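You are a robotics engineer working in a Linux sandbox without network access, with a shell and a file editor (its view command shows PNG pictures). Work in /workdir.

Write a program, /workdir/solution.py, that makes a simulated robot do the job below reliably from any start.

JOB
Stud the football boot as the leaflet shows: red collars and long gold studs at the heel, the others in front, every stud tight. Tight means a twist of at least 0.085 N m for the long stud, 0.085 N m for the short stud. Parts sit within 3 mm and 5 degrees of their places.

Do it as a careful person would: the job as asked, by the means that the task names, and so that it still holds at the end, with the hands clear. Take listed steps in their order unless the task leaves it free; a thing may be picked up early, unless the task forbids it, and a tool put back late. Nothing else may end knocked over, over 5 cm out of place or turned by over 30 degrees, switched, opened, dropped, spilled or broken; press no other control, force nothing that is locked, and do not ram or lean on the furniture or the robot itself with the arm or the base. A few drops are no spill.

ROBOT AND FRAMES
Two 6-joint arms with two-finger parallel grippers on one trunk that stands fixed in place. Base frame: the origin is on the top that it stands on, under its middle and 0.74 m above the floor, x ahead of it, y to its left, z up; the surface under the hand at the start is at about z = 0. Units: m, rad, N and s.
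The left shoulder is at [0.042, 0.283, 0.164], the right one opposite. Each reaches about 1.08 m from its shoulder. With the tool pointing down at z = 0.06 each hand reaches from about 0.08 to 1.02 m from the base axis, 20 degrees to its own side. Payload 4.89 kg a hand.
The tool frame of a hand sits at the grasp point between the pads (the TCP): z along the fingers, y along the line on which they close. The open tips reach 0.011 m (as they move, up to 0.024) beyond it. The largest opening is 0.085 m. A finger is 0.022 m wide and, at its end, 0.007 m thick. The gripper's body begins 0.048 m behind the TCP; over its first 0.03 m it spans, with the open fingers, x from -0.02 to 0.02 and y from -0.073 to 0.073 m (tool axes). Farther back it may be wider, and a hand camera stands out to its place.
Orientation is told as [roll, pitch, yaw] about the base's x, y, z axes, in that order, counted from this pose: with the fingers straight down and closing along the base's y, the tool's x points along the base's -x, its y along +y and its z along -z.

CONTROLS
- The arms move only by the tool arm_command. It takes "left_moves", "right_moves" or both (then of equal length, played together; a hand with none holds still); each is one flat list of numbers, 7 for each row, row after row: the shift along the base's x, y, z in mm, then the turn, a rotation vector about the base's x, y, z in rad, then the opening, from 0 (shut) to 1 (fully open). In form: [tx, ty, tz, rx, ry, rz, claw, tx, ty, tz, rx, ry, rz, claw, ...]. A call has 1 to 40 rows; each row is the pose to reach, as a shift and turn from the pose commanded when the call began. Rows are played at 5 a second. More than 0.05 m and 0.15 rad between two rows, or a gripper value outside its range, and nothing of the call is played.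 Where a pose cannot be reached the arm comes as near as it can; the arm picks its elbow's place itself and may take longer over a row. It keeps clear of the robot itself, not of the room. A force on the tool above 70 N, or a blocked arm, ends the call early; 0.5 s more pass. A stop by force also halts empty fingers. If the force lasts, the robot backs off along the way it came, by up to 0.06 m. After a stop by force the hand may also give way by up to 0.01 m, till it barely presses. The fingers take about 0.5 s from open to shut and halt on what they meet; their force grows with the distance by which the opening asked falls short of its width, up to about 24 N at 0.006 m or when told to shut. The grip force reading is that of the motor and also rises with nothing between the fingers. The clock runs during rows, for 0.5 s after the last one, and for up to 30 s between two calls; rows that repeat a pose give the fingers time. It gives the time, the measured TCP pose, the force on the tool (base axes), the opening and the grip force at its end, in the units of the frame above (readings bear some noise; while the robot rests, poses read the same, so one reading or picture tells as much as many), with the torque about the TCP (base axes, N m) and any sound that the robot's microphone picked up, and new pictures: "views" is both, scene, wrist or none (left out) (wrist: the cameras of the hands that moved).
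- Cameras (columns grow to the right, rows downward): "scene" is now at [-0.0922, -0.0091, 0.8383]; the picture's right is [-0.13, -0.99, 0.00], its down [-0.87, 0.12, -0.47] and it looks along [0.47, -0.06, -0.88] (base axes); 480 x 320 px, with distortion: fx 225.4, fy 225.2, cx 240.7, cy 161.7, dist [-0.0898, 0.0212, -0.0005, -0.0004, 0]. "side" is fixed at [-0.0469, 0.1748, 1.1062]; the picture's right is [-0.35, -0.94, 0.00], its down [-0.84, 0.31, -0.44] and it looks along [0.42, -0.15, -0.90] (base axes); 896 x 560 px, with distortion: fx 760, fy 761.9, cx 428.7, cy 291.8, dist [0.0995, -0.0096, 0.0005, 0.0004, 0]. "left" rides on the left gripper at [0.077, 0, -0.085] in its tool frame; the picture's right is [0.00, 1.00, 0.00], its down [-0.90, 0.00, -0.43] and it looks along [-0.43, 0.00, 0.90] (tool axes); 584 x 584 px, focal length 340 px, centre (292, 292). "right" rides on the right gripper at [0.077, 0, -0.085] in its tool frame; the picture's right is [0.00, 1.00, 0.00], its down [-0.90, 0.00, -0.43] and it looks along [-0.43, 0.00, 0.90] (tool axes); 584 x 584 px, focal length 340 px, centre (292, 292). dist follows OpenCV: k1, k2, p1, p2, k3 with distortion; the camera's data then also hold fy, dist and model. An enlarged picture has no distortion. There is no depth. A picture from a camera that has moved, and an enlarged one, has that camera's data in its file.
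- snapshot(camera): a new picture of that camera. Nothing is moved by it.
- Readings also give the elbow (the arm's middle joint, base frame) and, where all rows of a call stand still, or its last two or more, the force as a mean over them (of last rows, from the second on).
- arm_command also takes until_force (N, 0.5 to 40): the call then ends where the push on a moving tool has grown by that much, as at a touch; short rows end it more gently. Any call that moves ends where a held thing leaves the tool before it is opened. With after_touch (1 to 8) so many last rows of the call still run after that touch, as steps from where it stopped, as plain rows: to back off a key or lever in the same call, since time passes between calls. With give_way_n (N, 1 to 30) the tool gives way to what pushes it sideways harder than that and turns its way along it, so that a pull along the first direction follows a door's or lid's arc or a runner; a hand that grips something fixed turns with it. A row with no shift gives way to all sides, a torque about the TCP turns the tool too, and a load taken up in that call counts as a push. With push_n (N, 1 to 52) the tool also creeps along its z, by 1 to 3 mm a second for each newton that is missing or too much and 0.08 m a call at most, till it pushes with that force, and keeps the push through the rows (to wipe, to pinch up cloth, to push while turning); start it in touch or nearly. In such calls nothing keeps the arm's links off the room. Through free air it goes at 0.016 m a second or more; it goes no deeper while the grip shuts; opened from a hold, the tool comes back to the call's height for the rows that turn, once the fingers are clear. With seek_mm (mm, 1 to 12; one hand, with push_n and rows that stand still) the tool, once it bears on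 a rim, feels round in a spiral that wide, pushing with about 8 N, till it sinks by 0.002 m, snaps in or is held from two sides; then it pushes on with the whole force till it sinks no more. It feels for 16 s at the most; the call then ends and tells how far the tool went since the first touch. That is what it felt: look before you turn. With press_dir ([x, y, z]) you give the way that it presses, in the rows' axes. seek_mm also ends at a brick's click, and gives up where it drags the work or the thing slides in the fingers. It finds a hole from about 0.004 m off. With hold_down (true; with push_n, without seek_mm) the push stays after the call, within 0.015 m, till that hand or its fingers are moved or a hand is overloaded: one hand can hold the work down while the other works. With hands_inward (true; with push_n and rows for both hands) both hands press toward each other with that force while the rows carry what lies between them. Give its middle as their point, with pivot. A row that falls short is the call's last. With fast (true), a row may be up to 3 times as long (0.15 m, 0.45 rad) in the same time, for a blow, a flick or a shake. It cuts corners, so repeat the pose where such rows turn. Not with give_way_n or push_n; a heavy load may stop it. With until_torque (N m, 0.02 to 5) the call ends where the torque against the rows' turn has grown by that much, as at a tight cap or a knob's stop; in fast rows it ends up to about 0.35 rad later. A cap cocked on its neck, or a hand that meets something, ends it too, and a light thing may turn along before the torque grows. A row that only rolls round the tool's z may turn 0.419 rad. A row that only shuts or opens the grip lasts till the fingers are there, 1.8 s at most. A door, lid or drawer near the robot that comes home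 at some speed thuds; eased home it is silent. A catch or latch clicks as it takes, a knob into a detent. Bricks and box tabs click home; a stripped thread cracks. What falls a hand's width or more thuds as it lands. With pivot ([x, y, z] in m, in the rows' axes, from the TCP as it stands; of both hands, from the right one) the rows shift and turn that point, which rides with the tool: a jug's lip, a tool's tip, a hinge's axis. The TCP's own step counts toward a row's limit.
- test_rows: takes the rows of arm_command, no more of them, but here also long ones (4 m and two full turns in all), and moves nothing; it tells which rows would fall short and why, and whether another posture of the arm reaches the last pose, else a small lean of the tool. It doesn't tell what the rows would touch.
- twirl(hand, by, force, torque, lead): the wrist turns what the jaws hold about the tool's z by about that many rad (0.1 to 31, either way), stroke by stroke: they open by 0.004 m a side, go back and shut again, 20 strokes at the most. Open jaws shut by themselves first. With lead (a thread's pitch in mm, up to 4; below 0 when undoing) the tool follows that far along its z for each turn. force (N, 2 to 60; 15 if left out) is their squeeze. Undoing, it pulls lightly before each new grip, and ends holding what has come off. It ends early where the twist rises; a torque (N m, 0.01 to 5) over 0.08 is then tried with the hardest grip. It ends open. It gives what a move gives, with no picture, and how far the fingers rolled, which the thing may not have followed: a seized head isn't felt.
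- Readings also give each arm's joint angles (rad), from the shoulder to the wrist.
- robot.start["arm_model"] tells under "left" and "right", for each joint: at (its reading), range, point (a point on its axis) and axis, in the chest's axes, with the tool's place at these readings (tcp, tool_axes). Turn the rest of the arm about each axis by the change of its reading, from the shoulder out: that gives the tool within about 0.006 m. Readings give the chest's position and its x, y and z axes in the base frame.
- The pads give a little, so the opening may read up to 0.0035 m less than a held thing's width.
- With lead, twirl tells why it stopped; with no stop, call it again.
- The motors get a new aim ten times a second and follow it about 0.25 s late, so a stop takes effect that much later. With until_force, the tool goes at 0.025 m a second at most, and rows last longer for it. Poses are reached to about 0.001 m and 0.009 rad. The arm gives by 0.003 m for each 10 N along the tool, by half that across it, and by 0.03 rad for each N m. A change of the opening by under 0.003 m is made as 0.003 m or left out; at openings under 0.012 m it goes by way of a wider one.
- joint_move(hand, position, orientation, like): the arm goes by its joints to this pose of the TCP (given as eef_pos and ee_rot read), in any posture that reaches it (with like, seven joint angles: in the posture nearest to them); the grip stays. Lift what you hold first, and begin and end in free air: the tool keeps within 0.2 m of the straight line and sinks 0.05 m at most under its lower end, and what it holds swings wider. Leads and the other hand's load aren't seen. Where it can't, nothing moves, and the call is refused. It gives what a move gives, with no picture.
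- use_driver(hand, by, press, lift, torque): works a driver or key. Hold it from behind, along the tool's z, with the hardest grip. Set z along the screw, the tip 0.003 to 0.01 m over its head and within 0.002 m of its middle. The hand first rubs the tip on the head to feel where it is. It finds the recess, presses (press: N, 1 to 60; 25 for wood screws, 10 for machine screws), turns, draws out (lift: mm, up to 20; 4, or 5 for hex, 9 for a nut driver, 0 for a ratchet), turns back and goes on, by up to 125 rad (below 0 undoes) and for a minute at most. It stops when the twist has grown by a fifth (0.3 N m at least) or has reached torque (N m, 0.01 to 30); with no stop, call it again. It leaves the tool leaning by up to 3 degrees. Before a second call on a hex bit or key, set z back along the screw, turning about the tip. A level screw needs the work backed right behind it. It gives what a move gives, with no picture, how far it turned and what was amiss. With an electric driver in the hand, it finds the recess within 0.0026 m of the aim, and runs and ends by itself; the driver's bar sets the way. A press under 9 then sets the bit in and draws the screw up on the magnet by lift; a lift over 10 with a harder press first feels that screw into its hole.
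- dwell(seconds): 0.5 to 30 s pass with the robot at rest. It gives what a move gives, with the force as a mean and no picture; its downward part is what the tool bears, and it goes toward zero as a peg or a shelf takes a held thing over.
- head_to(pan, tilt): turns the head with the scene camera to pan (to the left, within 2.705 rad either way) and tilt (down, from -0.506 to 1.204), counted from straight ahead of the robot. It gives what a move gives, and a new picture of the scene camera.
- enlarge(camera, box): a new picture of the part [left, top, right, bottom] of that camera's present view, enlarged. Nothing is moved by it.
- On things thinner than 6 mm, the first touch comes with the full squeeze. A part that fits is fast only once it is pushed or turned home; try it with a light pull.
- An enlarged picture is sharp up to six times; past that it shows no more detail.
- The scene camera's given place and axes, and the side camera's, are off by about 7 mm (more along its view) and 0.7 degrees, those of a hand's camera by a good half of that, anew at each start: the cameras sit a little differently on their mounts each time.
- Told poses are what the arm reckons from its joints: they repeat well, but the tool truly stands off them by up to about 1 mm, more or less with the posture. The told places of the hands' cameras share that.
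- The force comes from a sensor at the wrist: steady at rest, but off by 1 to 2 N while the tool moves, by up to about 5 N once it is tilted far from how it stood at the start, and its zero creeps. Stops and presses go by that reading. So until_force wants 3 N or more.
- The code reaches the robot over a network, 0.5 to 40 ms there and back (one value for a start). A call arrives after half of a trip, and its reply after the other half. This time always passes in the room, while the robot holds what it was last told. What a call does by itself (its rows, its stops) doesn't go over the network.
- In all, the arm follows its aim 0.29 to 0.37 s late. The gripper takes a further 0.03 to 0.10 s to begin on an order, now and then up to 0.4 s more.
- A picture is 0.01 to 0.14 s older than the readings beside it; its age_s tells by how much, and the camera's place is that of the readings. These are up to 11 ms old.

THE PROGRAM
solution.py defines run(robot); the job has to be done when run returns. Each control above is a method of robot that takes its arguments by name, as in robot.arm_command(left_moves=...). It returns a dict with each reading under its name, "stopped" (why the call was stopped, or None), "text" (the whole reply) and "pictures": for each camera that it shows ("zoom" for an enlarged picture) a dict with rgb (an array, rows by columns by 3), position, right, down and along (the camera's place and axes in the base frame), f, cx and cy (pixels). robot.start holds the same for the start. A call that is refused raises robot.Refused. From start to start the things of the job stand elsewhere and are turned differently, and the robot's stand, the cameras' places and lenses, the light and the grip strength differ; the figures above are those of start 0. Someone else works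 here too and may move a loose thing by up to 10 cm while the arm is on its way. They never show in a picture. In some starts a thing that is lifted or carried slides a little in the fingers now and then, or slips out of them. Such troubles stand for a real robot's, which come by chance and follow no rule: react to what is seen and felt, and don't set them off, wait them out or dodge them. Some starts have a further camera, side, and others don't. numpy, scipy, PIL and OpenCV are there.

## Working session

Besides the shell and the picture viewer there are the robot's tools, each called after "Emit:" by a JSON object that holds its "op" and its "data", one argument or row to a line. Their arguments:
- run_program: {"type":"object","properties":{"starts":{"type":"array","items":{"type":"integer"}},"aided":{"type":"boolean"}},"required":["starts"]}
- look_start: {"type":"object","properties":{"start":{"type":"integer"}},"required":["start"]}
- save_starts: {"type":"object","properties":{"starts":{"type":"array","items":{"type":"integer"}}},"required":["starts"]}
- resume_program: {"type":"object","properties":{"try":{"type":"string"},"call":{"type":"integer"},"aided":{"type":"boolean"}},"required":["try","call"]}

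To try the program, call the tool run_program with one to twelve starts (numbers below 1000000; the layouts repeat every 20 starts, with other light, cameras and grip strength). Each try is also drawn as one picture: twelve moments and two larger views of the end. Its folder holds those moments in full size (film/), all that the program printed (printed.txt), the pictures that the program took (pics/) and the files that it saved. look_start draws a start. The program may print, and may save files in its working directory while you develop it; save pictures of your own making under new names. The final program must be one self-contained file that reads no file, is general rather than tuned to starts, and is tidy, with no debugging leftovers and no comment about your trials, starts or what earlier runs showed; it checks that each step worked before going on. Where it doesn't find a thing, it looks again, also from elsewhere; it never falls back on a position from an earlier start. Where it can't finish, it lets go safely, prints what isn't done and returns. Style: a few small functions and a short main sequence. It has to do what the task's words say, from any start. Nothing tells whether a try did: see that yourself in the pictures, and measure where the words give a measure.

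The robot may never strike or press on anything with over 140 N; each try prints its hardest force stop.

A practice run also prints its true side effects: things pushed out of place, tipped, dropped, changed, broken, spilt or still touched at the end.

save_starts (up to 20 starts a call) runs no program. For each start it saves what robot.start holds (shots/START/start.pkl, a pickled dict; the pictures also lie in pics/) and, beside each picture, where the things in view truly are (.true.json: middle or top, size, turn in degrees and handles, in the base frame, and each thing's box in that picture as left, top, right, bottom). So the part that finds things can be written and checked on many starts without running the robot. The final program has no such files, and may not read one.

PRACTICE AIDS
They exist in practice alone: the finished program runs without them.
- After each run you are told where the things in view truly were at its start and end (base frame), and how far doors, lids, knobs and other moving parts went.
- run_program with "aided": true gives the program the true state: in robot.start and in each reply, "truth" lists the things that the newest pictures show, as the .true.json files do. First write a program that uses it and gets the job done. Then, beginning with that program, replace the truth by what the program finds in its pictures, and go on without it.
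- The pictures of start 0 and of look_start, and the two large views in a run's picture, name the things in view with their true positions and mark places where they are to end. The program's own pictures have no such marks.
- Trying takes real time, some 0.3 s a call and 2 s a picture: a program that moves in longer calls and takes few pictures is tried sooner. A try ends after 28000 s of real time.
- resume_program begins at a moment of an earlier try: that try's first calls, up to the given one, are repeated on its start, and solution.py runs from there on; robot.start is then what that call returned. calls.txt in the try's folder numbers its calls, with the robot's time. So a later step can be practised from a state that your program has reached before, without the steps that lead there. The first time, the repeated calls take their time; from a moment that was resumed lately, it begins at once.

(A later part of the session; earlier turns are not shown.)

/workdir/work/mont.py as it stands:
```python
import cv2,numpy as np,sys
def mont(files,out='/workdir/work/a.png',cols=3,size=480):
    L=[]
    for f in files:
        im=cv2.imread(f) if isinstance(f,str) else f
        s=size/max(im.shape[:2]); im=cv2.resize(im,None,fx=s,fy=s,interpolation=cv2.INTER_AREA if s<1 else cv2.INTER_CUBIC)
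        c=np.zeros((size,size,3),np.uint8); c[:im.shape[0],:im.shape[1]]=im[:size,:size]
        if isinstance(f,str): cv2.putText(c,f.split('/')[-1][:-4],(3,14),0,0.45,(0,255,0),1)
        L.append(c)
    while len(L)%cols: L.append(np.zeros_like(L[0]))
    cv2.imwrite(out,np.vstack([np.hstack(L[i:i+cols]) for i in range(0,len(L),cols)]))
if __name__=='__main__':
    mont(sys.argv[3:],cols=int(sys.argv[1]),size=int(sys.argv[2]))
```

Emit:
{"op": "run_program", "data": {
  "starts": [52418,14,203],
  "aided": true
}}

```text
start 52418: the program ran to its end; ended at 1654 s after 715 calls; force stops 0; side effects: none; picture: runs/034_start52418/film.png
truly, at the start (base frame, m): football boot middle [0.279, -0.034, 0.086], turned 36.0 degrees; red stud collar middle [0.306, 0.284, 0.014], turned -86.0 degrees; red stud collar middle [0.259, 0.181, 0.014], turned 119.0 degrees; yellow stud collar middle [0.246, 0.28, 0.014], turned -86.0 degrees; yellow stud collar middle [0.249, 0.235, 0.014], turned -86.0 degrees; yellow stud collar middle [0.328, 0.237, 0.014], turned -88.0 degrees; yellow stud collar middle [0.326, 0.175, 0.014], turned -130.0 degrees; long stud middle [0.252, -0.262, 0.025], turned -89.0 degrees; long stud middle [0.313, -0.306, 0.025], turned -89.0 degrees; short stud middle [0.252, -0.217, 0.023], turned -89.0 degrees; short stud middle [0.312, -0.216, 0.023], turned -89.0 degrees; short stud middle [0.312, -0.261, 0.023], turned -89.0 degrees; short stud middle [0.253, -0.307, 0.023], turned -89.0 degrees; boot leaflet middle [0.495, 0.328, 0.133], turned -96.0 degrees; yellow duster middle [0.371, -0.528, 0.022], its own corners [[0.342, -0.574, 0.001], [0.256, -0.515, 0.001], [0.408, -0.556, 0.052], [0.43, -0.611, 0.001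]], 20% lying open; collar board middle [0.279, 0.237, 0.005], turned -86.0 degrees
truly, at the end (base frame, m): football boot middle [0.278, -0.033, 0.086], turned 36.0 degrees; red stud collar middle [0.187, -0.074, 0.169], turned -104.0 degrees; red stud collar middle [0.211, -0.109, 0.169], turned 90.0 degrees; yellow stud collar middle [0.318, -0.039, 0.17], turned -109.0 degrees; yellow stud collar middle [0.285, 0.007, 0.169], turned -134.0 degrees; yellow stud collar middle [0.333, 0.035, 0.169], turned -27.0 degrees; yellow stud collar middle [0.359, -0.001, 0.169], turned -176.0 degrees; long stud middle [0.186, -0.074, 0.178], turned 47.0 degrees; long stud middle [0.211, -0.108, 0.178], turned 83.0 degrees; short stud middle [0.319, -0.039, 0.181], turned -90.0 degrees; short stud middle [0.333, 0.034, 0.176], turned 83.0 degrees; short stud middle [0.285, 0.008, 0.176], turned 83.0 degrees; short stud middle [0.359, -0.001, 0.176], turned 83.0 degrees
DROP ('red collar', 0) ('sole', 0, 0) at [ 0.279 -0.034  0.165] [('red stud collar', [0.279, -0.034, 0.17])]
red collar for socket 1: it slipped out
DROP ('red collar', 1) ('sole', 1, 0.02) at [ 0.212 -0.108  0.165] [('red stud collar', [0.212, -0.108, 0.17])]
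red collar for socket 2: it slipped out
DROP ('long stud', 0) ('sole', 1, 0.025) at [ 0.188 -0.074  0.165] [('long stud', [0.187, -0.074, 0.183])]
long stud for socket 1: it slipped out
   T True 48.0 -> 46.0 zero 0.02 0.16/14.1 0.16/14.1 0.19/14.4 0.23/14.4
   T True 85.0 -> 83.0 zero 0.0 0.12/14.1 0.16/14.4 0.20/14.4 0.20/14.4
DROP ('yellow collar', 2) ('sole', 0.4, 0) at [ 0.282 -0.017  0.165] [('yellow stud collar', [0.283, -0.018, 0.17])]
yellow collar for socket 3: it slipped out
DROP ('yellow collar', 3) ('sole', 1, 0.05) at [ 0.321 -0.04   0.165] [('yellow stud collar', [0.325, -0.035, 0.173])]
yellow collar for socket 4: it slipped out
yellow collar for socket 4: the socket is not where it should be
yellow collar for socket 4: the socket is not where it should be
yellow collar for socket 4: the socket is not where it should be
yellow collar for socket 4: the socket is not where it should be
yellow collar for socket 4: the socket is not where it should be
Not done: the yellow collar for socket 4.
DROP ('yellow collar', 4) ('way', 0.5, 0) at [0.304 0.101 0.2  ] [('yellow stud collar', [0.304, 0.101, 0.005])]
yellow collar for socket 5: it slipped out
DROP ('yellow collar', 5) ('sole', 0.6, 0) at [ 0.328 -0.015  0.165] [('yellow stud collar', [0.33, -0.012, 0.17])]
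yellow collar for socket 6: it slipped out
   T True 85.0 -> 83.0 zero 0.01 0.12/14.1 0.18/14.1 0.21/14.4 0.23/14.4
DROP ('short stud', 3) ('sole', 1, 0.03) at [ 0.321 -0.04   0.165] [('short stud', [0.318, -0.04, 0.181])]
short stud for socket 4: it slipped out
short stud for socket 4: it is no longer where it was seen
short stud for socket 4: it is not between the fingers
short stud for socket 4: it is no longer where it was seen
short stud for socket 4: it is not between the fingers
short stud for socket 4: it is not between the fingers
Not done: the short stud for socket 4.
   T True 84.0 -> 83.0 zero 0.01 0.10/14.1 0.17/14.1 0.17/14.4 0.21/14.4
   T True 85.0 -> 83.0 zero 0.0 0.10/14.1 0.13/14.1 0.21/14.4 0.26/14.4

start 14: the program ran to its end; ended at 1905 s after 973 calls; force stops 0; side effects: none; picture: runs/034_start14/film.png
truly, at the start (base frame, m): football boot middle [0.344, -0.014, 0.086], turned -79.0 degrees; red stud collar middle [0.371, 0.273, 0.014], turned -91.0 degrees; red stud collar middle [0.323, 0.173, 0.014], turned -10.0 degrees; yellow stud collar middle [0.311, 0.274, 0.014], turned -91.0 degrees; yellow stud collar middle [0.311, 0.229, 0.014], turned -91.0 degrees; yellow stud collar middle [0.371, 0.228, 0.014], turned -91.0 degrees; yellow stud collar middle [0.37, 0.183, 0.014], turned -91.0 degrees; long stud middle [0.302, -0.277, 0.025], turned -91.0 degrees; long stud middle [0.362, -0.323, 0.025], turned -91.0 degrees; short stud middle [0.303, -0.232, 0.023], turned -91.0 degrees; short stud middle [0.363, -0.233, 0.023], turned -91.0 degrees; short stud middle [0.362, -0.278, 0.023], turned -91.0 degrees; short stud middle [0.302, -0.322, 0.023], turned -91.0 degrees; boot leaflet middle [0.573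, 0.289, 0.133], turned -83.0 degrees; stud board middle [0.332, -0.277, 0.01], turned -91.0 degrees; collar board middle [0.341, 0.229, 0.005], turned -91.0 degrees
truly, at the end (base frame, m): football boot middle [0.343, -0.013, 0.086], turned -78.0 degrees; red stud collar middle [0.303, 0.078, 0.169], turned -114.0 degrees; red stud collar middle [0.344, 0.086, 0.169], turned -80.0 degrees; yellow stud collar middle [0.273, -0.082, 0.005], turned -56.0 degrees; yellow stud collar middle [0.378, -0.037, 0.169], turned -39.0 degrees; yellow stud collar middle [0.322, -0.049, 0.169], turned -117.0 degrees; yellow stud collar middle [0.341, -0.067, 0.17], turned -70.0 degrees; long stud middle [0.344, 0.087, 0.178], turned 49.0 degrees; long stud middle [0.303, 0.078, 0.178], turned 71.0 degrees; short stud middle [0.304, -0.232, 0.023], turned -89.0 degrees; short stud middle [0.361, -0.025, 0.173], turned -116.0 degrees; short stud middle [0.321, -0.049, 0.176], turned 48.0 degrees; short stud middle [0.378, -0.037, 0.176], turned 85.0 degrees
t sit on its socket
yellow collar for socket 4: the socket is not where it should be
yellow collar for socket 4: the socket is not where it should be
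yellow collar for socket 4: the socket is not where it should be
yellow collar for socket 4: the socket is not where it should be
Not done: the yellow collar for socket 4.
DROP ('yellow collar', 4) ('way', 0.5, 0) at [0.357 0.084 0.2  ] [('red stud collar', [0.344, 0.087, 0.169])]
yellow collar for socket 5: it slipped out
yellow collar for socket 5: none is in sight
yellow collar for socket 5: the way to it is blocked
yellow collar for socket 5: the fingers came down on something
yellow collar for socket 5: the way to it is blocked
yellow collar for socket 5: it is no longer where it was seen
Not done: the yellow collar for socket 5.
yellow collar for socket 6: the way to it is blocked
yellow collar for socket 6: the fingers came down on something
yellow collar for socket 6: the fingers came down on something
DROP ('yellow collar', 5) ('sole', 0.6, 0) at [ 0.341 -0.066  0.165] [('yellow stud collar', [0.341, -0.067, 0.17])]
yellow collar for socket 6: it slipped out
yellow collar for socket 6: the fingers came down on something
yellow collar for socket 6: the fingers came down on something
Not done: the yellow collar for socket 6.
   T True 87.0 -> 85.0 zero -0.01 0.14/14.3 0.13/14.3 0.15/14.3 0.14/15.0
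DROP ('short stud', 3) ('sole', 1, 0.03) at [ 0.321 -0.049  0.165] [('short stud', [0.362, -0.025, 0.173])]
short stud for socket 4: it slipped out
   T True 50.0 -> 48.0 zero 0.0 0.13/14.3 0.15/14.3 0.16/14.3 0.14/15.0
short stud for socket 5: the yellow collar is not where it should be
short stud for socket 5: the yellow collar is not where it should be
short stud for socket 5: the yellow collar is not where it should be
short stud for socket 5: the yellow collar is not where it should be
short stud for socket 5: the yellow collar is not where it should be
short stud for socket 5: the yellow collar is not where it should be
Not done: the short stud for socket 5.
short stud for socket 6: the yellow collar is not where it should be
short stud for socket 6: the yellow collar is not where it should be
short stud for socket 6: the yellow collar is not where it should be
short stud for socket 6: the yellow collar is not where it should be
short stud for socket 6: the yellow collar is not where it should be
short stud for socket 6: the yellow collar is not where it should be
Not done: the short stud for socket 6.

start 203: the program ran to its end; ended at 1646 s after 732 calls; force stops 0; side effects: none; picture: runs/034_start203/film.png
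truly, at the start (base frame, m): football boot middle [0.287, 0.008, 0.086], turned 157.0 degrees; red stud collar middle [0.317, 0.306, 0.014], turned -95.0 degrees; red stud collar middle [0.249, 0.222, 0.014], turned -95.0 degrees; yellow stud collar middle [0.257, 0.312, 0.014], turned -95.0 degrees; yellow stud collar middle [0.253, 0.267, 0.014], turned -95.0 degrees; yellow stud collar middle [0.313, 0.262, 0.014], turned -95.0 degrees; yellow stud collar middle [0.308, 0.217, 0.014], turned -95.0 degrees; long stud middle [0.259, -0.219, 0.025], turned -84.0 degrees; long stud middle [0.323, -0.258, 0.025], turned -84.0 degrees; short stud middle [0.254, -0.175, 0.023], turned -84.0 degrees; short stud middle [0.314, -0.169, 0.023], turned -84.0 degrees; short stud middle [0.319, -0.214, 0.023], turned -84.0 degrees; short stud middle [0.263, -0.264, 0.023], turned -84.0 degrees; boot leaflet middle [0.488, 0.351, 0.133], turned -88.0 degrees
truly, at the end (base frame, m): football boot middle [0.286, 0.008, 0.086], turned 157.0 degrees; red stud collar middle [0.369, -0.049, 0.169], turned -123.0 degrees; red stud collar middle [0.385, -0.01, 0.169], turned -121.0 degrees; yellow stud collar middle [0.248, -0.006, 0.169], turned -137.0 degrees; yellow stud collar middle [0.27, 0.047, 0.17], turned -98.0 degrees; yellow stud collar middle [0.217, 0.062, 0.169], turned -88.0 degrees; yellow stud collar middle [0.2, 0.022, 0.169], turned 7.0 degrees; long stud middle [0.385, -0.01, 0.178], turned 83.0 degrees; long stud middle [0.368, -0.049, 0.178], turned 46.0 degrees; short stud middle [0.247, -0.007, 0.176], turned 83.0 degrees; short stud middle [0.27, 0.047, 0.181], turned -89.0 degrees; short stud middle [0.199, 0.021, 0.176], turned 83.0 degrees; short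 stud middle [0.217, 0.062, 0.176], turned 83.0 degrees
DROP ('red collar', 0) ('sole', 0, 0) at [0.288 0.008 0.165] [('red stud collar', [0.288, 0.009, 0.17])]
red collar for socket 1: it slipped out
DROP ('red collar', 1) ('sole', 1, 0.02) at [ 0.386 -0.01   0.165] [('red stud collar', [0.386, -0.01, 0.17])]
red collar for socket 2: it slipped out
DROP ('long stud', 0) ('sole', 1, 0.025) at [ 0.37  -0.049  0.165] [('long stud', [0.369, -0.049, 0.183])]
long stud for socket 1: it slipped out
   T True 50.0 -> 46.0 zero 0.0 0.06/13.9 0.13/13.9 0.11/13.9 0.21/13.9
   T True 87.0 -> 83.0 zero -0.02 0.14/13.9 0.17/13.9 0.21/13.9 0.23/13.9
yellow collar for socket 3: it is not between the fingers
DROP ('yellow collar', 2) ('sole', 0.4, 0) at [0.272 0.002 0.165] [('yellow stud collar', [0.272, 0.003, 0.17])]
yellow collar for socket 3: it slipped out
DROP ('yellow collar', 3) ('sole', 1, 0.05) at [0.271 0.047 0.165] [('yellow stud collar', [0.27, 0.048, 0.173])]
yellow collar for socket 4: it slipped out
yellow collar for socket 4: the socket is not where it should be
yellow collar for socket 4: the socket is not where it should be
yellow collar for socket 4: the socket is not where it should be
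yellow collar for socket 4: the socket is not where it should be
yellow collar for socket 4: the socket is not where it should be
Not done: the yellow collar for socket 4.
DROP ('yellow collar', 4) ('way', 0.5, 0) at [0.298 0.113 0.201] [('yellow stud collar', [0.298, 0.113, 0.005])]
yellow collar for socket 5: it slipped out
DROP ('yellow collar', 5) ('sole', 0.6, 0) at [0.246 0.04  0.165] [('yellow stud collar', [0.246, 0.041, 0.17])]
yellow collar for socket 6: it slipped out
   T True 86.0 -> 83.0 zero -0.01 0.08/13.9 0.21/13.9 0.15/13.9 0.16/13.9
DROP ('short stud', 3) ('sole', 1, 0.03) at [0.271 0.047 0.165] [('short stud', [0.271, 0.046, 0.181])]
short stud for socket 4: it slipped out
short stud for socket 4: it is not between the fingers
short stud for socket 4: it is no longer where it was seen
short stud for socket 4: it is not between the fingers
short stud for socket 4: it is not between the fingers
short stud for socket 4: it is not between the fingers
Not done: the short stud for socket 4.
   T True 86.0 -> 82.0 zero -0.03 0.12/13.9 0.16/13.9 0.16/13.9 0.16/13.9
   T True 87.0 -> 83.0 zero -0.01 0.08/13.9 0.17/13.9 0.23/13.9 0.14/13.9
```

```bash
cd /workdir; cp work/s2.py solution.py; head -20 runs/034_start14/printed.txt | cut -c1-150; for s in 203 14; do ls runs/034_start$s/pics | grep png | tr '\n' ' ' | sed 's/.png//g; s/_zoom/z/g; s/_left/L/g; s/_right/R/g'; echo; done
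```

```text
DROP ('red collar', 0) ('sole', 0, 0) at [ 0.344 -0.013  0.165] [('red stud collar', [0.344, -0.014, 0.17])]
red collar for socket 1: it slipped out
DROP ('red collar', 1) ('sole', 1, 0.02) at [0.304 0.079 0.165] [('red stud collar', [0.304, 0.078, 0.17])]
red collar for socket 2: it slipped out
DROP ('long stud', 0) ('sole', 1, 0.025) at [0.345 0.087 0.165] [('long stud', [0.345, 0.086, 0.183])]
long stud for socket 1: it slipped out
   T True 50.0 -> 48.0 zero -0.02 0.14/14.3 0.11/14.3 0.13/14.3 0.12/15.0
   T True 73.0 -> 71.0 zero -0.02 0.12/14.3 0.13/14.3 0.10/14.3 0.13/15.0
DROP ('yellow collar', 2) ('sole', 0.4, 0) at [ 0.357 -0.023  0.165] [('yellow stud collar', [0.358, -0.023, 0.17])]
yellow collar for socket 3: it slipped out
DROP ('yellow collar', 3) ('sole', 1, 0.05) at [ 0.321 -0.049  0.165] [('yellow stud collar', [0.314, -0.054, 0.173])]
yellow collar for socket 4: it slipped out
yellow collar for socket 4: it does not sit on its socket
yellow collar for socket 4: the socket is not where it should be
yellow collar for socket 4: the socket is not where it should be
yellow collar for socket 4: the socket is not where it should be
yellow collar for socket 4: the socket is not where it should be
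Not done: the yellow collar for socket 4.
DROP ('yellow collar', 4) ('way', 0.5, 0) at [0.357 0.084 0.2  ] [('red stud collar', [0.344, 0.087, 0.169])]
yellow collar for socket 5: it slipped out
000L 000R 000_scene 000_side 001L 002R 003_scene 012R 015R 019R 022R 026R 030R 039L 043L 047L 050L 054L 058L 064L 065z 071z 075z 087L 091L 092z 096z 101z 109z 117z 120L 121z 127z 131z 144L 147L 148z 152z 157z 164z 173z 180R 181z 186z 190z 202R 205z 209z 214z 221z 237R 244R 247R 248z 252z 257z 264z 279R 286R 292L 293z 297z 302z 305L 307L 308z 312z 316z 327L 330L 331z 335z 339z 346z 353z 356L 357z 362z 366z 377L 380L 381z 383L 384z 388z 392z 400z 403L 411L 412z 414L 415z 420z 424z 431z 434L 439z 442L 451L 452z 454L 455z 459z 463z 470z 473L 478z 481L 490L 491z 495z 499z 508L 511L 513L 514z 519z 523z 530z 536z 539L 540z 544z 548z 559L 562L 563z 567z 571z 578z 584z 590R 591z 595z 599z 607z 621R 628R 631R 632z 636z 640z 651R 654z 658z 662z 665z 669z 672z 677z 681z 684z 688z 692z 695z 699z 703z 706R 707z 711z 715z 722z 736R 743R 746R 747z 751z 755z 763z 776R 783R 
000L 000R 000_scene 000_side 001L 002R 003_scene 012R 015R 019R 022R 026R 030R 039L 043L 047L 050L 054L 058L 064L 065z 071z 075z 087L 091L 092z 096z 1000z 1004z 1011z 1014R 1019z 101z 1022R 109z 115z 119L 120z 125z 129z 142L 145L 146z 150z 155z 163z 169z 176R 177z 182z 186z 198R 201z 206z 210z 217z 233R 240R 243R 244z 248z 253z 260z 275R 282R 288L 289z 293z 298z 308L 311L 312z 316z 320z 327z 334z 337L 338z 342z 346z 357L 361L 362z 364L 365z 369z 373z 380z 389z 392L 393z 395L 396z 400z 404z 411z 414L 419z 423L 431L 432z 434L 435z 439z 443z 451z 454L 459z 462L 470L 471z 476z 480z 489L 492L 494L 496L 498L 500L 502L 503z 505L 508L 510L 512L 513z 515L 517L 518z 521L 522z 528L 530L 531z 533L 535L 537L 539L 540z 544z 549L 551L 553L 555L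 558L 560L 561z 567L 569L 571L 572z 574L 576L 577z 579L 580z 584z 587L 589L 591L 594L 596L 597z 603L 605L 607L 609L 611L 613L 614z 618z 623L 625L 627L 629L 632L 634L 635z 639z 644L 646L 647z 649L 651L 653L 655L 656z 660z 664z 675L 678L 679z 683z 688L 689z 693z 701R 702z 706z 710z 718z 732R 739R 742R 743z 747z 751z 762R 765z 767R 768z 772z 776z 783z 797R 804R 807R 808z 812z 816z 823z 827R 832z 835R 843z 845R 846z 850z 854z 861z 864R 869z 872R 881z 883R 884z 888z 892z 899z 902R 907z 910R 918R 919z 920z 924z 928z 935z 939R 944z 947R 955z 957R 958z 962z 966z 973z 976R 981z 984R 992z 995R 996z 
```

```bash
cd /workdir; a=runs/034_start203/pics; b=runs/034_start14/pics; python3 work/mont.py 6 260 $a/{380_left,381_zoom,400_zoom,412_zoom,654_zoom,658_zoom,662_zoom,669_zoom,672_zoom,677_zoom,681_zoom,651_right}.png $b/{361_left,362_zoom,380_zoom,389_zoom,393_zoom,492_left,517_left,518_zoom,522_zoom,540_zoom,544_zoom,678_left,679_zoom,683_zoom,688_left,765_zoom,762_right,515_left}.png
```

```text
(no output)
```

View /workdir/work/a.png

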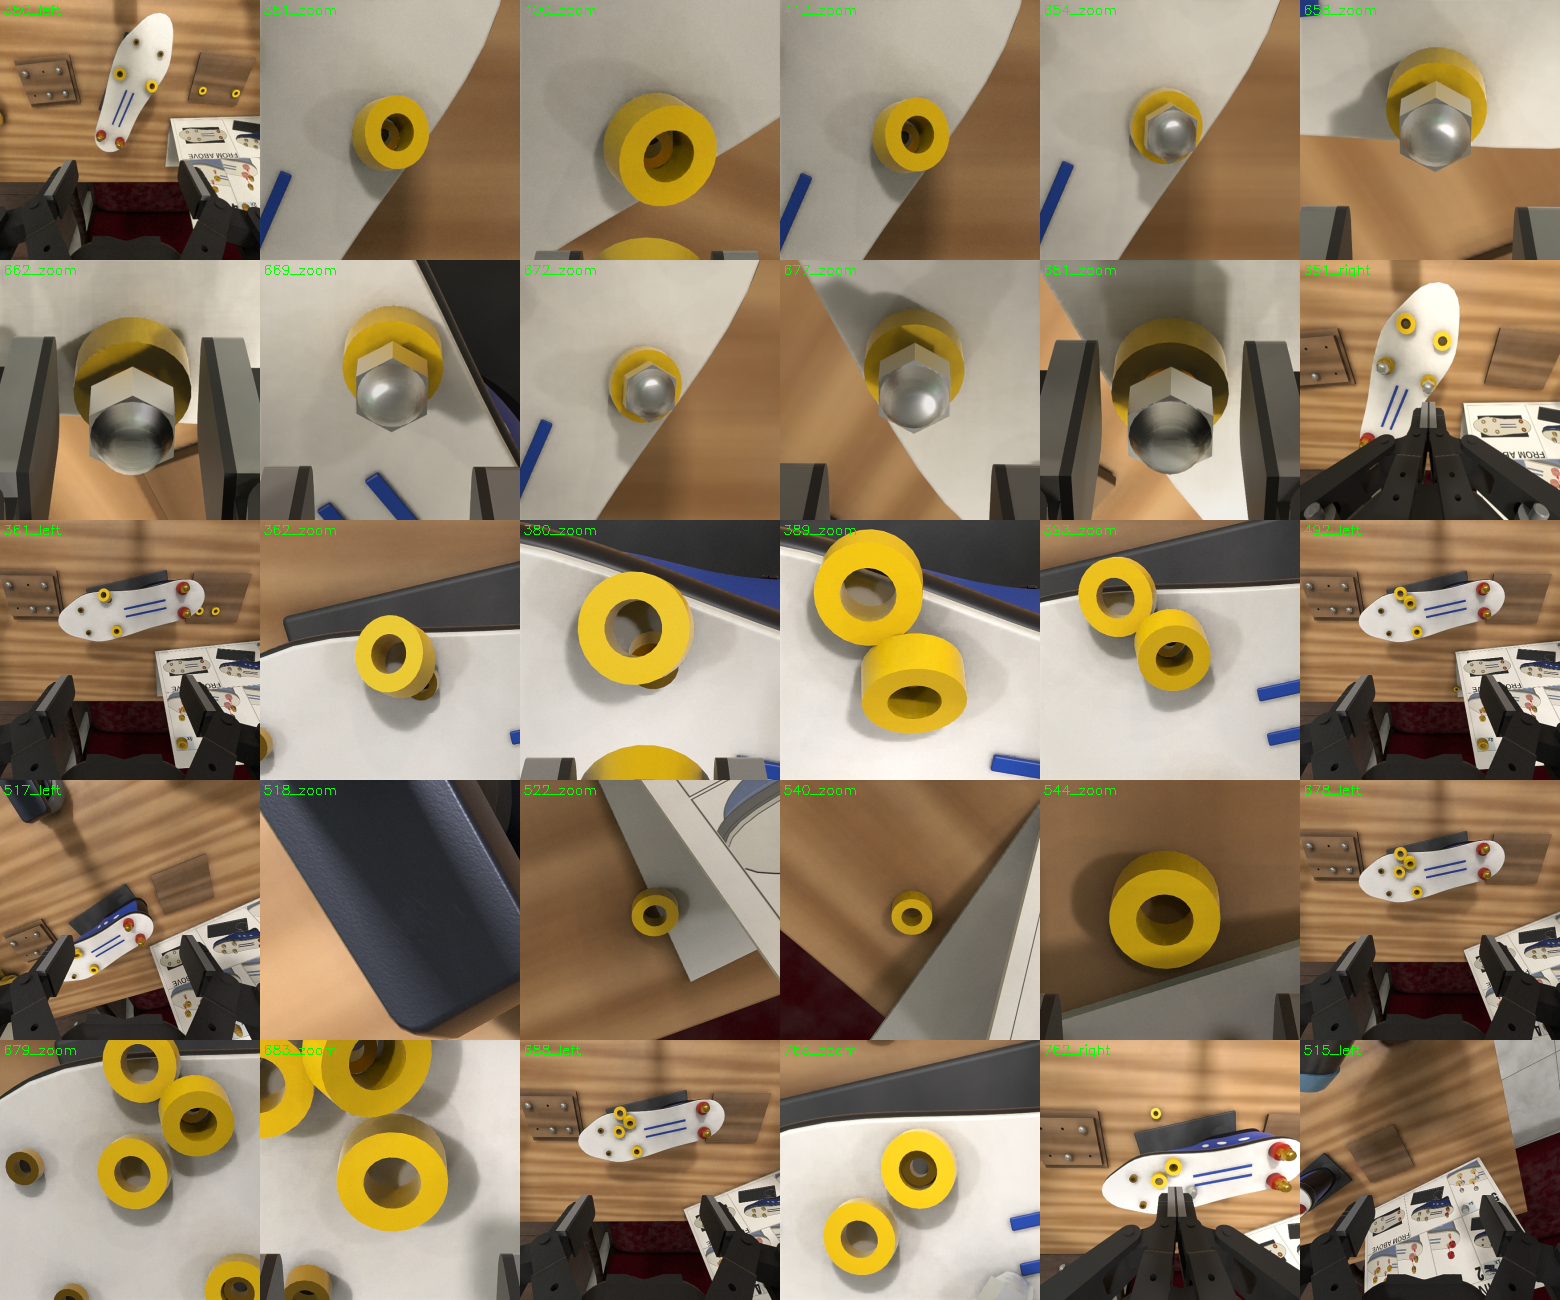

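```bash
cd /workdir; wc -l work/s4.py; sed -n 1,330p work/s4.py
```

```text
596 work/s4.py
"""Studs a football boot as its leaflet shows: the left hand sets the collars, the right hand screws the studs in.

Things are found by fitting their outlines to the hand cameras' pictures; seating and screwing go by touch.
A pose is six numbers in the base frame, a position and a rotation vector. A part's origin is the middle of the face
that it rests on.
"""
from collections import namedtuple

import cv2
import numpy as np
from scipy.ndimage import map_coordinates
from scipy.optimize import least_squares
from scipy.spatial.transform import Rotation as Rot

MM = 0.001
UP = np.array([0.0, 0.0, 1.0])
HIGH = 0.26         # TCP height at which a held part clears the studded boot
TIP = 23.5 * MM     # from the TCP to the ends of the shut fingers
GAP = 10 * MM       # how much wider than a part the fingers stand to pass it
PITCH = 0.8 * MM    # of the studs' thread
STARTED = 15 * MM   # height of a stud's head over the sole where its thread begins
THREAD = 32.0       # rad that a started stud turns till it sits on its collar
SEATED = 0.18       # N m: the peak of twist that ends the screwing down
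TIGHT = 0.085       # N m: the twist that counts as tight


class Trouble(Exception):
    """A step did not work."""


def check(condition, complaint):
    if not condition:
        raise Trouble(complaint)


# ---------------------------------------------------------------- shapes

def yawed(yaw, lean=0.0):
    return Rot.from_euler('ZY', (yaw, lean))


def upright(point, yaw=0.0):
    return np.r_[point, 0, 0, yaw]


def place(points, pose):
    return Rot.from_rotvec(pose[3:]).apply(points) + pose[:3]


def rings(*sections, corners=32):
    """Corners of level rings, each given as (radius, height) in mm."""
    angles = np.arange(corners) * 2 * np.pi / corners
    return np.array([(r * np.cos(a), r * np.sin(a), z) for r, z in sections for a in angles]) * MM


def stud_head(height, *hexagons):
    return np.vstack([rings(*hexagons, corners=6), rings((6.8, 8), (5.9, height - 3), (4.5, height - 1), (2, height))])


# The sole in the boot's own frame, x toward the toe.
SOLE_Z = 165 * MM
SOLE = np.array([(-137, 0), (-134, 11), (-128, 20.5), (-120, 27.5), (-104, 33), (-88, 35), (-48, 37), (-24, 39),
                 (16, 44.5), (48, 46), (64, 46), (80, 42), (104, 30.5), (124, 19), (132, 8.5), (136, -4), (132, -16),
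                 (120, -27), (104, -35), (80, -44), (60, -46), (40, -44), (0, -37), (-32, -34), (-88, -34.5),
                 (-104, -33), (-120, -27.5), (-128, -20.5), (-134, -11)]) * MM
STRIPES = [np.array([(-68, y - 2), (8, y - 2), (8, y + 2), (-68, y + 2)]) * MM for y in (-7, 7)]
SOCKETS = np.array([(-98.2, 21, 0), (-98.2, -21, 0), (30, 29, 0), (30, -29, 0), (85, 22, 0), (85, -22, 0)]) * MM
HEEL, FRONT = (0, 1), (2, 3, 4, 5)

# The gripper's wrist, camera, bracket and knuckles, from the TCP of a hand that points straight down.
BODY = np.vstack([rings((41, 100), (41, 130), (41, 160), corners=16)] + [
    np.array([(x, y, z) for y in (-half, half) for z in heights]) * MM
    for x, half, heights in ((-98, 18, (88, 115)), (59, 16, (85, 120)), (-16, 68, (40, 75)), (16, 68, (40, 75)))])

# colour: weights of red, green and blue that set a thing off from its ground.
# levels: heights at which a loose part can stand, that on its board first.
Kind = namedtuple('Kind', 'name colour shape width levels', defaults=(0, ()))
RED, YELLOW, SILVER = (1, -1, 0), (0, 1, -1), (-1, 0, 1)
SOCKET = Kind('socket', YELLOW, rings((4.97, 0), (4.97, 6)))
RED_COLLAR = Kind('red collar', RED, rings((10.48, 0), (10.48, 9)), 21 * MM,
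                  (9 * MM, 0, 20 * MM, SOLE_Z, SOLE_Z + 6 * MM))
YELLOW_COLLAR = RED_COLLAR._replace(name='yellow collar', colour=YELLOW)
LONG_STUD = Kind('long stud', YELLOW, stud_head(17, (8.08, 0), (8.08, 8)), 14 * MM,
                 (20 * MM, 28 * MM, 8 * MM, SOLE_Z + STARTED))
SHORT_STUD = LONG_STUD._replace(name='short stud', colour=SILVER, shape=stud_head(13, (8.08, 8)))


def is_collar(kind):
    return kind.name.endswith('collar')


def beside_sole(boot, point):
    """How far a point lies outside the sole's outline, seen from above."""
    local = yawed(-boot[5]).apply(point - boot[:3])
    return -cv2.pointPolygonTest(np.float32(SOLE), tuple(local[:2]), True)


# ---------------------------------------------------------------- seeing

class View:
    """A picture with its camera. A hand camera's mount is its offset from the TCP and its twist, in its own axes."""

    def __init__(self, picture, tcp=None, mount=None):
        self.picture, self.rgb, self.tcp = picture, picture['rgb'], tcp
        self.eye, self.axes = picture['position'], np.array([picture[k] for k in ('right', 'down', 'along')])
        if mount is not None:
            self.eye, self.axes = tcp + mount[:3] @ self.axes, Rot.from_rotvec(mount[3:]).as_matrix() @ self.axes

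    def project(self, points):
        lens, local = self.picture, (points - self.eye) @ self.axes.T
        xy = local[..., :2] / np.maximum(local[..., 2:], MM)
        k1, k2 = lens.get('dist', (0, 0))[:2]
        r2 = (xy ** 2).sum(-1, keepdims=True)
        focal = lens['f'], lens.get('fy', lens['f'])
        return xy * (1 + r2 * (k1 + r2 * k2)) * focal + (lens['cx'] - 0.5, lens['cy'] - 0.5)

    def scale(self, point):
        """Pixels to the metre at that point."""
        return self.picture['f'] / ((point - self.eye) @ self.axes[2])

    def at_height(self, point, z):
        """Where the line of sight through a point meets that height."""
        return self.eye + (point - self.eye) * (z - self.eye[2]) / (point[2] - self.eye[2])

    def plan(self, middle, half, step):
        """The level plane round middle as seen from above: the image, what of it is in sight, each pixel's place."""
        ticks = np.arange(-half, half + step / 2, step)
        grid = np.stack([*np.meshgrid(ticks, ticks), np.zeros((len(ticks),) * 2)], -1) + middle
        px = np.clip(self.project(grid), -9, 9999).astype(np.float32)
        seen = ((px >= 0) & (px <= np.array(self.rgb.shape[1::-1]) - 1)).all(-1)
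        if self.tcp is not None:
            seen &= px[..., 1] < 350 + 0.25 * abs(px[..., 0] - 292)     # above the gripper
        rgb = cv2.GaussianBlur(self.rgb, (0, 0), max(0.3, 0.4 * step * abs(self.scale(middle))))
        return cv2.remap(rgb, px, None, cv2.INTER_LINEAR), seen, grid


def tint(rgb, colour, ground):
    """How much of a colour each pixel shows against its ground."""
    ground = np.float32(ground) + 5
    burnt = (rgb > 250) & (ground < 200) & (False, True, False)     # overexposed yellow has more green than it reads
    return (rgb * np.where(burnt, 1.4, 1) / ground) @ colour


def sample(image, px):
    return map_coordinates(image, [px[..., 1], px[..., 0]], order=1, mode='nearest')


def outline(view, shape, pose, count=72):
    """Points of a convex shape along its outline in the picture, their pixels and the outward normals there."""
    px = view.project(place(shape, pose))
    hull = cv2.convexHull(px.astype(np.float32), returnPoints=False).ravel()
    hull = np.r_[hull, hull[0]]
    sides = np.diff(px[hull], axis=0)
    length = np.r_[0, np.cumsum(np.linalg.norm(sides, axis=1))]
    at = (np.arange(count) + 0.5) / count * length[-1]
    points = np.stack([np.interp(at, length, c) for c in shape[hull].T], 1)
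    normals = sides[np.searchsorted(length, at) - 1] @ [[0, -1], [1, 0]]
    return points, view.project(place(points, pose)), normals / np.linalg.norm(normals, axis=1, keepdims=True)


def fit(view, kind, pose, free=(0, 1), search=8 * MM):
    """Moves the free numbers of a pose till the outline lies on colour edges; also gives the share of it that does."""
    pose, free, per_mm = np.array(pose, float), list(free), view.scale(pose[:3]) * MM
    points, px, normals = outline(view, kind.shape, pose)
    ground = [np.median(sample(view.rgb[..., c], px + 5 * per_mm * normals)) for c in range(3)]
    blur, span = max(0.7, 0.12 * per_mm), max(1.5, 0.5 * per_mm)
    image = cv2.GaussianBlur(tint(view.rgb, kind.colour, ground), (0, 0), blur)

    def contrast(at, gap):
        return sample(image, at - gap * normals) - sample(image, at + gap * normals)

    def misses(values):
        pose[free] = values
        return ((view.project(place(points, pose)) - edges) * normals).sum(1) * weight / per_mm

    ticks = np.arange(-search / MM * per_mm, search / MM * per_mm, span / 2)
    shifts = np.stack(np.meshgrid(ticks, ticks), -1).reshape(-1, 1, 2)
    edges, weight = px + shifts[np.clip(contrast(px + shifts, span), -0.05, 0.3).sum(1).argmax()], 1
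    for reach in (1.0, 0.7, 0.5, 0.4, 0.4, 0.4):
        pose[free] = least_squares(misses, pose[free], loss='cauchy', f_scale=0.375 * reach,
                                   x_scale=np.repeat([MM, 0.1], 3)[free]).x
        points, px, normals = outline(view, kind.shape, pose)
        offsets = np.linspace(-1, 1, 41) * max(2.5, reach * per_mm)
        drops = contrast(px + offsets[:, None, None] * normals, blur)
        best = offsets[drops.argmax(0)]
        edges, weight = px + best[:, None] * normals, np.clip(drops.max(0) / 0.06, 0.01, 1)
    return pose, np.mean((abs(best) < max(1.0, 0.25 * per_mm)) & (weight > 0.6))


def find_sole(view, middle, half, step=2.5 * MM):
    """Rough pose of the boot from its white, striped sole, or None."""
    rgb, seen, grid = view.plan(np.r_[middle[:2], SOLE_Z], half, step)
    white = np.log(rgb.min(2).astype(np.float32) + 20)
    white[~seen] = white[seen].mean()
    size, best, boot = int(0.15 / step), 0.42, None

    def drawn(polygons, yaw):
        corners = [yawed(yaw).apply(np.c_[p, np.zeros(len(p))])[:, :2] / step + size for p in polygons]
        return cv2.fillPoly(np.zeros((2 * size + 1,) * 2, np.float32), [np.int32(c * 16) for c in corners], 1, shift=4)

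    for yaw in np.radians(np.arange(0, 360, 3)):
        sole = drawn([SOLE], yaw)
        match = cv2.matchTemplate(white, sole - drawn(STRIPES, yaw), cv2.TM_CCOEFF_NORMED,
                                  mask=cv2.dilate(sole, np.ones((7, 7), np.uint8)))
        _, score, _, (u, v) = cv2.minMaxLoc(np.nan_to_num(match, nan=0, posinf=0, neginf=0))
        if score > best:
            best, boot = score, upright(grid[v + size, u + size], yaw)
    return boot


def spots(view, kind, middle):
    """Places on the level round middle that show a patch of a part's colour and size, the likeliest first."""
    rgb, seen, grid = view.plan(middle + 8 * MM * UP, 0.22, MM)
    colour = np.clip(tint(rgb, kind.colour, cv2.medianBlur(rgb, 45)), -0.1, 0.5) * seen
    radius, distance = kind.width / 2 / MM, np.hypot(*np.mgrid[-20:21, -20:21])
    inside = (distance < radius) & (distance > (5 if is_collar(kind) else -1))
    around = (distance > radius + 4) & (distance < radius + 9)
    score = cv2.filter2D(colour, -1, inside / inside.sum()) - 2 * cv2.filter2D(abs(colour), -1, around / around.sum())
    while score.max() > 0.2:
        u, v = cv2.minMaxLoc(score)[3]
        cv2.circle(score, (u, v), 15, 0, -1)
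        yield grid[v, u] - 8 * MM * UP


# ---------------------------------------------------------------- moving

# A part in the hand: where it was taken, how far the hand leant to it, and its origin in the axes of yawed().
Grip = namedtuple('Grip', 'kind pos rot lean offset')


class Hand:
    def __init__(self, robot, side):
        self.robot, self.side, self.outward = robot, side, 1 if side == 'left' else -1
        self.shoulder = np.array(robot.start['arm_model'][side]['point'][0][:2])
        self.read(robot.start)
        self.opening, self.grip = self.width, None
        self.first_picture, self.first_rot = robot.snapshot(camera=side)['pictures'][side], self.rot
        camera = View(self.first_picture)
        self.mount = np.r_[camera.axes @ (camera.eye - self.pos), 0, 0, 0]

    def read(self, reply):
        self.pos, self.width = np.array(reply[f'{self.side}_eef_pos']), reply[f'{self.side}_width']
        self.rot, self.twist = Rot.from_euler('xyz', reply[f'{self.side}_ee_rot']), reply[f'{self.side}_torque'][2]
        return reply

    def holds(self):
        return self.grip is not None and abs(self.width - self.grip.kind.width) < 3 * MM

    def part(self):
        """Where the held part is."""
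        return self.pos + self.rot.apply(self.grip.offset)

    def shift(self, by=(0, 0, 0), turn=(0, 0, 0), opening=None, step=0.04, **options):
        """Moves in a straight line; gives the reason if the move was stopped."""
        self.opening = self.opening if opening is None else opening
        count = int(np.ceil(max(1, np.linalg.norm(by) / step, np.linalg.norm(turn) / 0.14)))
        shares = np.minimum(np.arange(1, count + 2) / count, 1)
        rows = np.c_[np.outer(shares, np.r_[np.array(by) / MM, turn]), np.full(count + 1, min(1, self.opening / 0.085))]
        return self.read(self.robot.arm_command(**{f'{self.side}_moves': rows.ravel().tolist()}, **options))['stopped']

    def turn_to(self, rot):
        return (rot * self.rot.inv()).as_rotvec()

    def go(self, pos, rot=None, **options):
        """Moves to a pose; tells whether the hand got there."""
        rot = self.rot if rot is None else rot
        self.shift(pos - self.pos, self.turn_to(rot), **options)
        return np.linalg.norm(pos - self.pos) < 3 * MM and np.linalg.norm(self.turn_to(rot)) < 0.03

    def reaches(self, *poses):
        rows = np.ravel([np.r_[(pos - self.pos) / MM, self.turn_to(rot), 0.3] for pos, rot in poses])
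        return 'fall short' not in self.robot.test_rows(**{f'{self.side}_moves': rows.tolist()})['text']

    def rise(self):
        return self.go(np.r_[self.pos[:2], max(HIGH, self.pos[2])])

    def release(self):
        self.shift(opening=self.grip.kind.width + GAP)
        self.grip = None

    def stand_by(self):
        self.go(np.array([0.34, 0.35 * self.outward, 0.33]), yawed(0))

    def park(self):
        """Swings the arm out to its side, clear of the other's work."""
        self.go(np.r_[self.pos[:2], max(0.3, self.pos[2])])
        self.stand_by()
        self.go(np.array([0.25, 0.9 * self.outward, 0.4]))

    def look(self):
        return View(self.robot.snapshot(camera=self.side)['pictures'][self.side], self.pos, self.mount)

    def zoom(self, point, half=22 * MM):
        """An enlarged view of the surroundings of a point."""
        turn = self.rot * self.first_rot.inv()
        axes = {k: turn.apply(self.first_picture[k]) for k in ('right', 'down', 'along')}
        camera = View({**self.first_picture, **axes}, self.pos, self.mount)
        side = np.clip(half * camera.scale(point), 49, 290)
        middle = np.clip(camera.project(point), side, 583 - side)
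        box = np.r_[middle - side, middle + side].astype(int).tolist()
        return View(self.robot.enlarge(camera=self.side, box=box)['pictures']['zoom'], self.pos, self.mount)


# ---------------------------------------------------------------- finding the boot

def spot_boot(robot):
    """Rough pose of the boot, from the head's camera."""
    pan, tilt = robot.start['head pan, tilt']
    for turn in (0, 0.4, -0.4):
        boot = find_sole(View(robot.head_to(pan=pan + turn, tilt=tilt)['pictures']['scene']), (0.3, 0), 0.45)
        if boot is not None:
            return boot
    raise Trouble('the boot is not in sight')


def relocate(hand, boot):
    """Looks at the boot from higher up, and corrects its pose if it stands elsewhere."""
    hand.rise()
    hand.go(np.r_[boot[:2] + (0.02, 0), 0.36], yawed(0))
    seen = find_sole(hand.look(), boot, 0.3)
    if seen is not None and np.linalg.norm(place(SOCKETS, seen) - place(SOCKETS, boot), axis=1).max() > 8 * MM:
        boot[:] = seen


def sight_sockets(hand, boot):
    """Views the bare sockets from several sides; gives (view, socket number, pixel) for each one made out."""
    sightings = []
    for along, height, yaw in ((0, 0.29, 0), (0.055, 0.225, 1.3), (-0.08, 0.225, -1.3), (0.055, 0.225, -1.3),
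                               (-0.06, 0.25, 1.3), (0.03, 0.24, 0)):
        hand.go(np.r_[place([along, 0, 0], boot)[:2], height], yawed(yaw))
```

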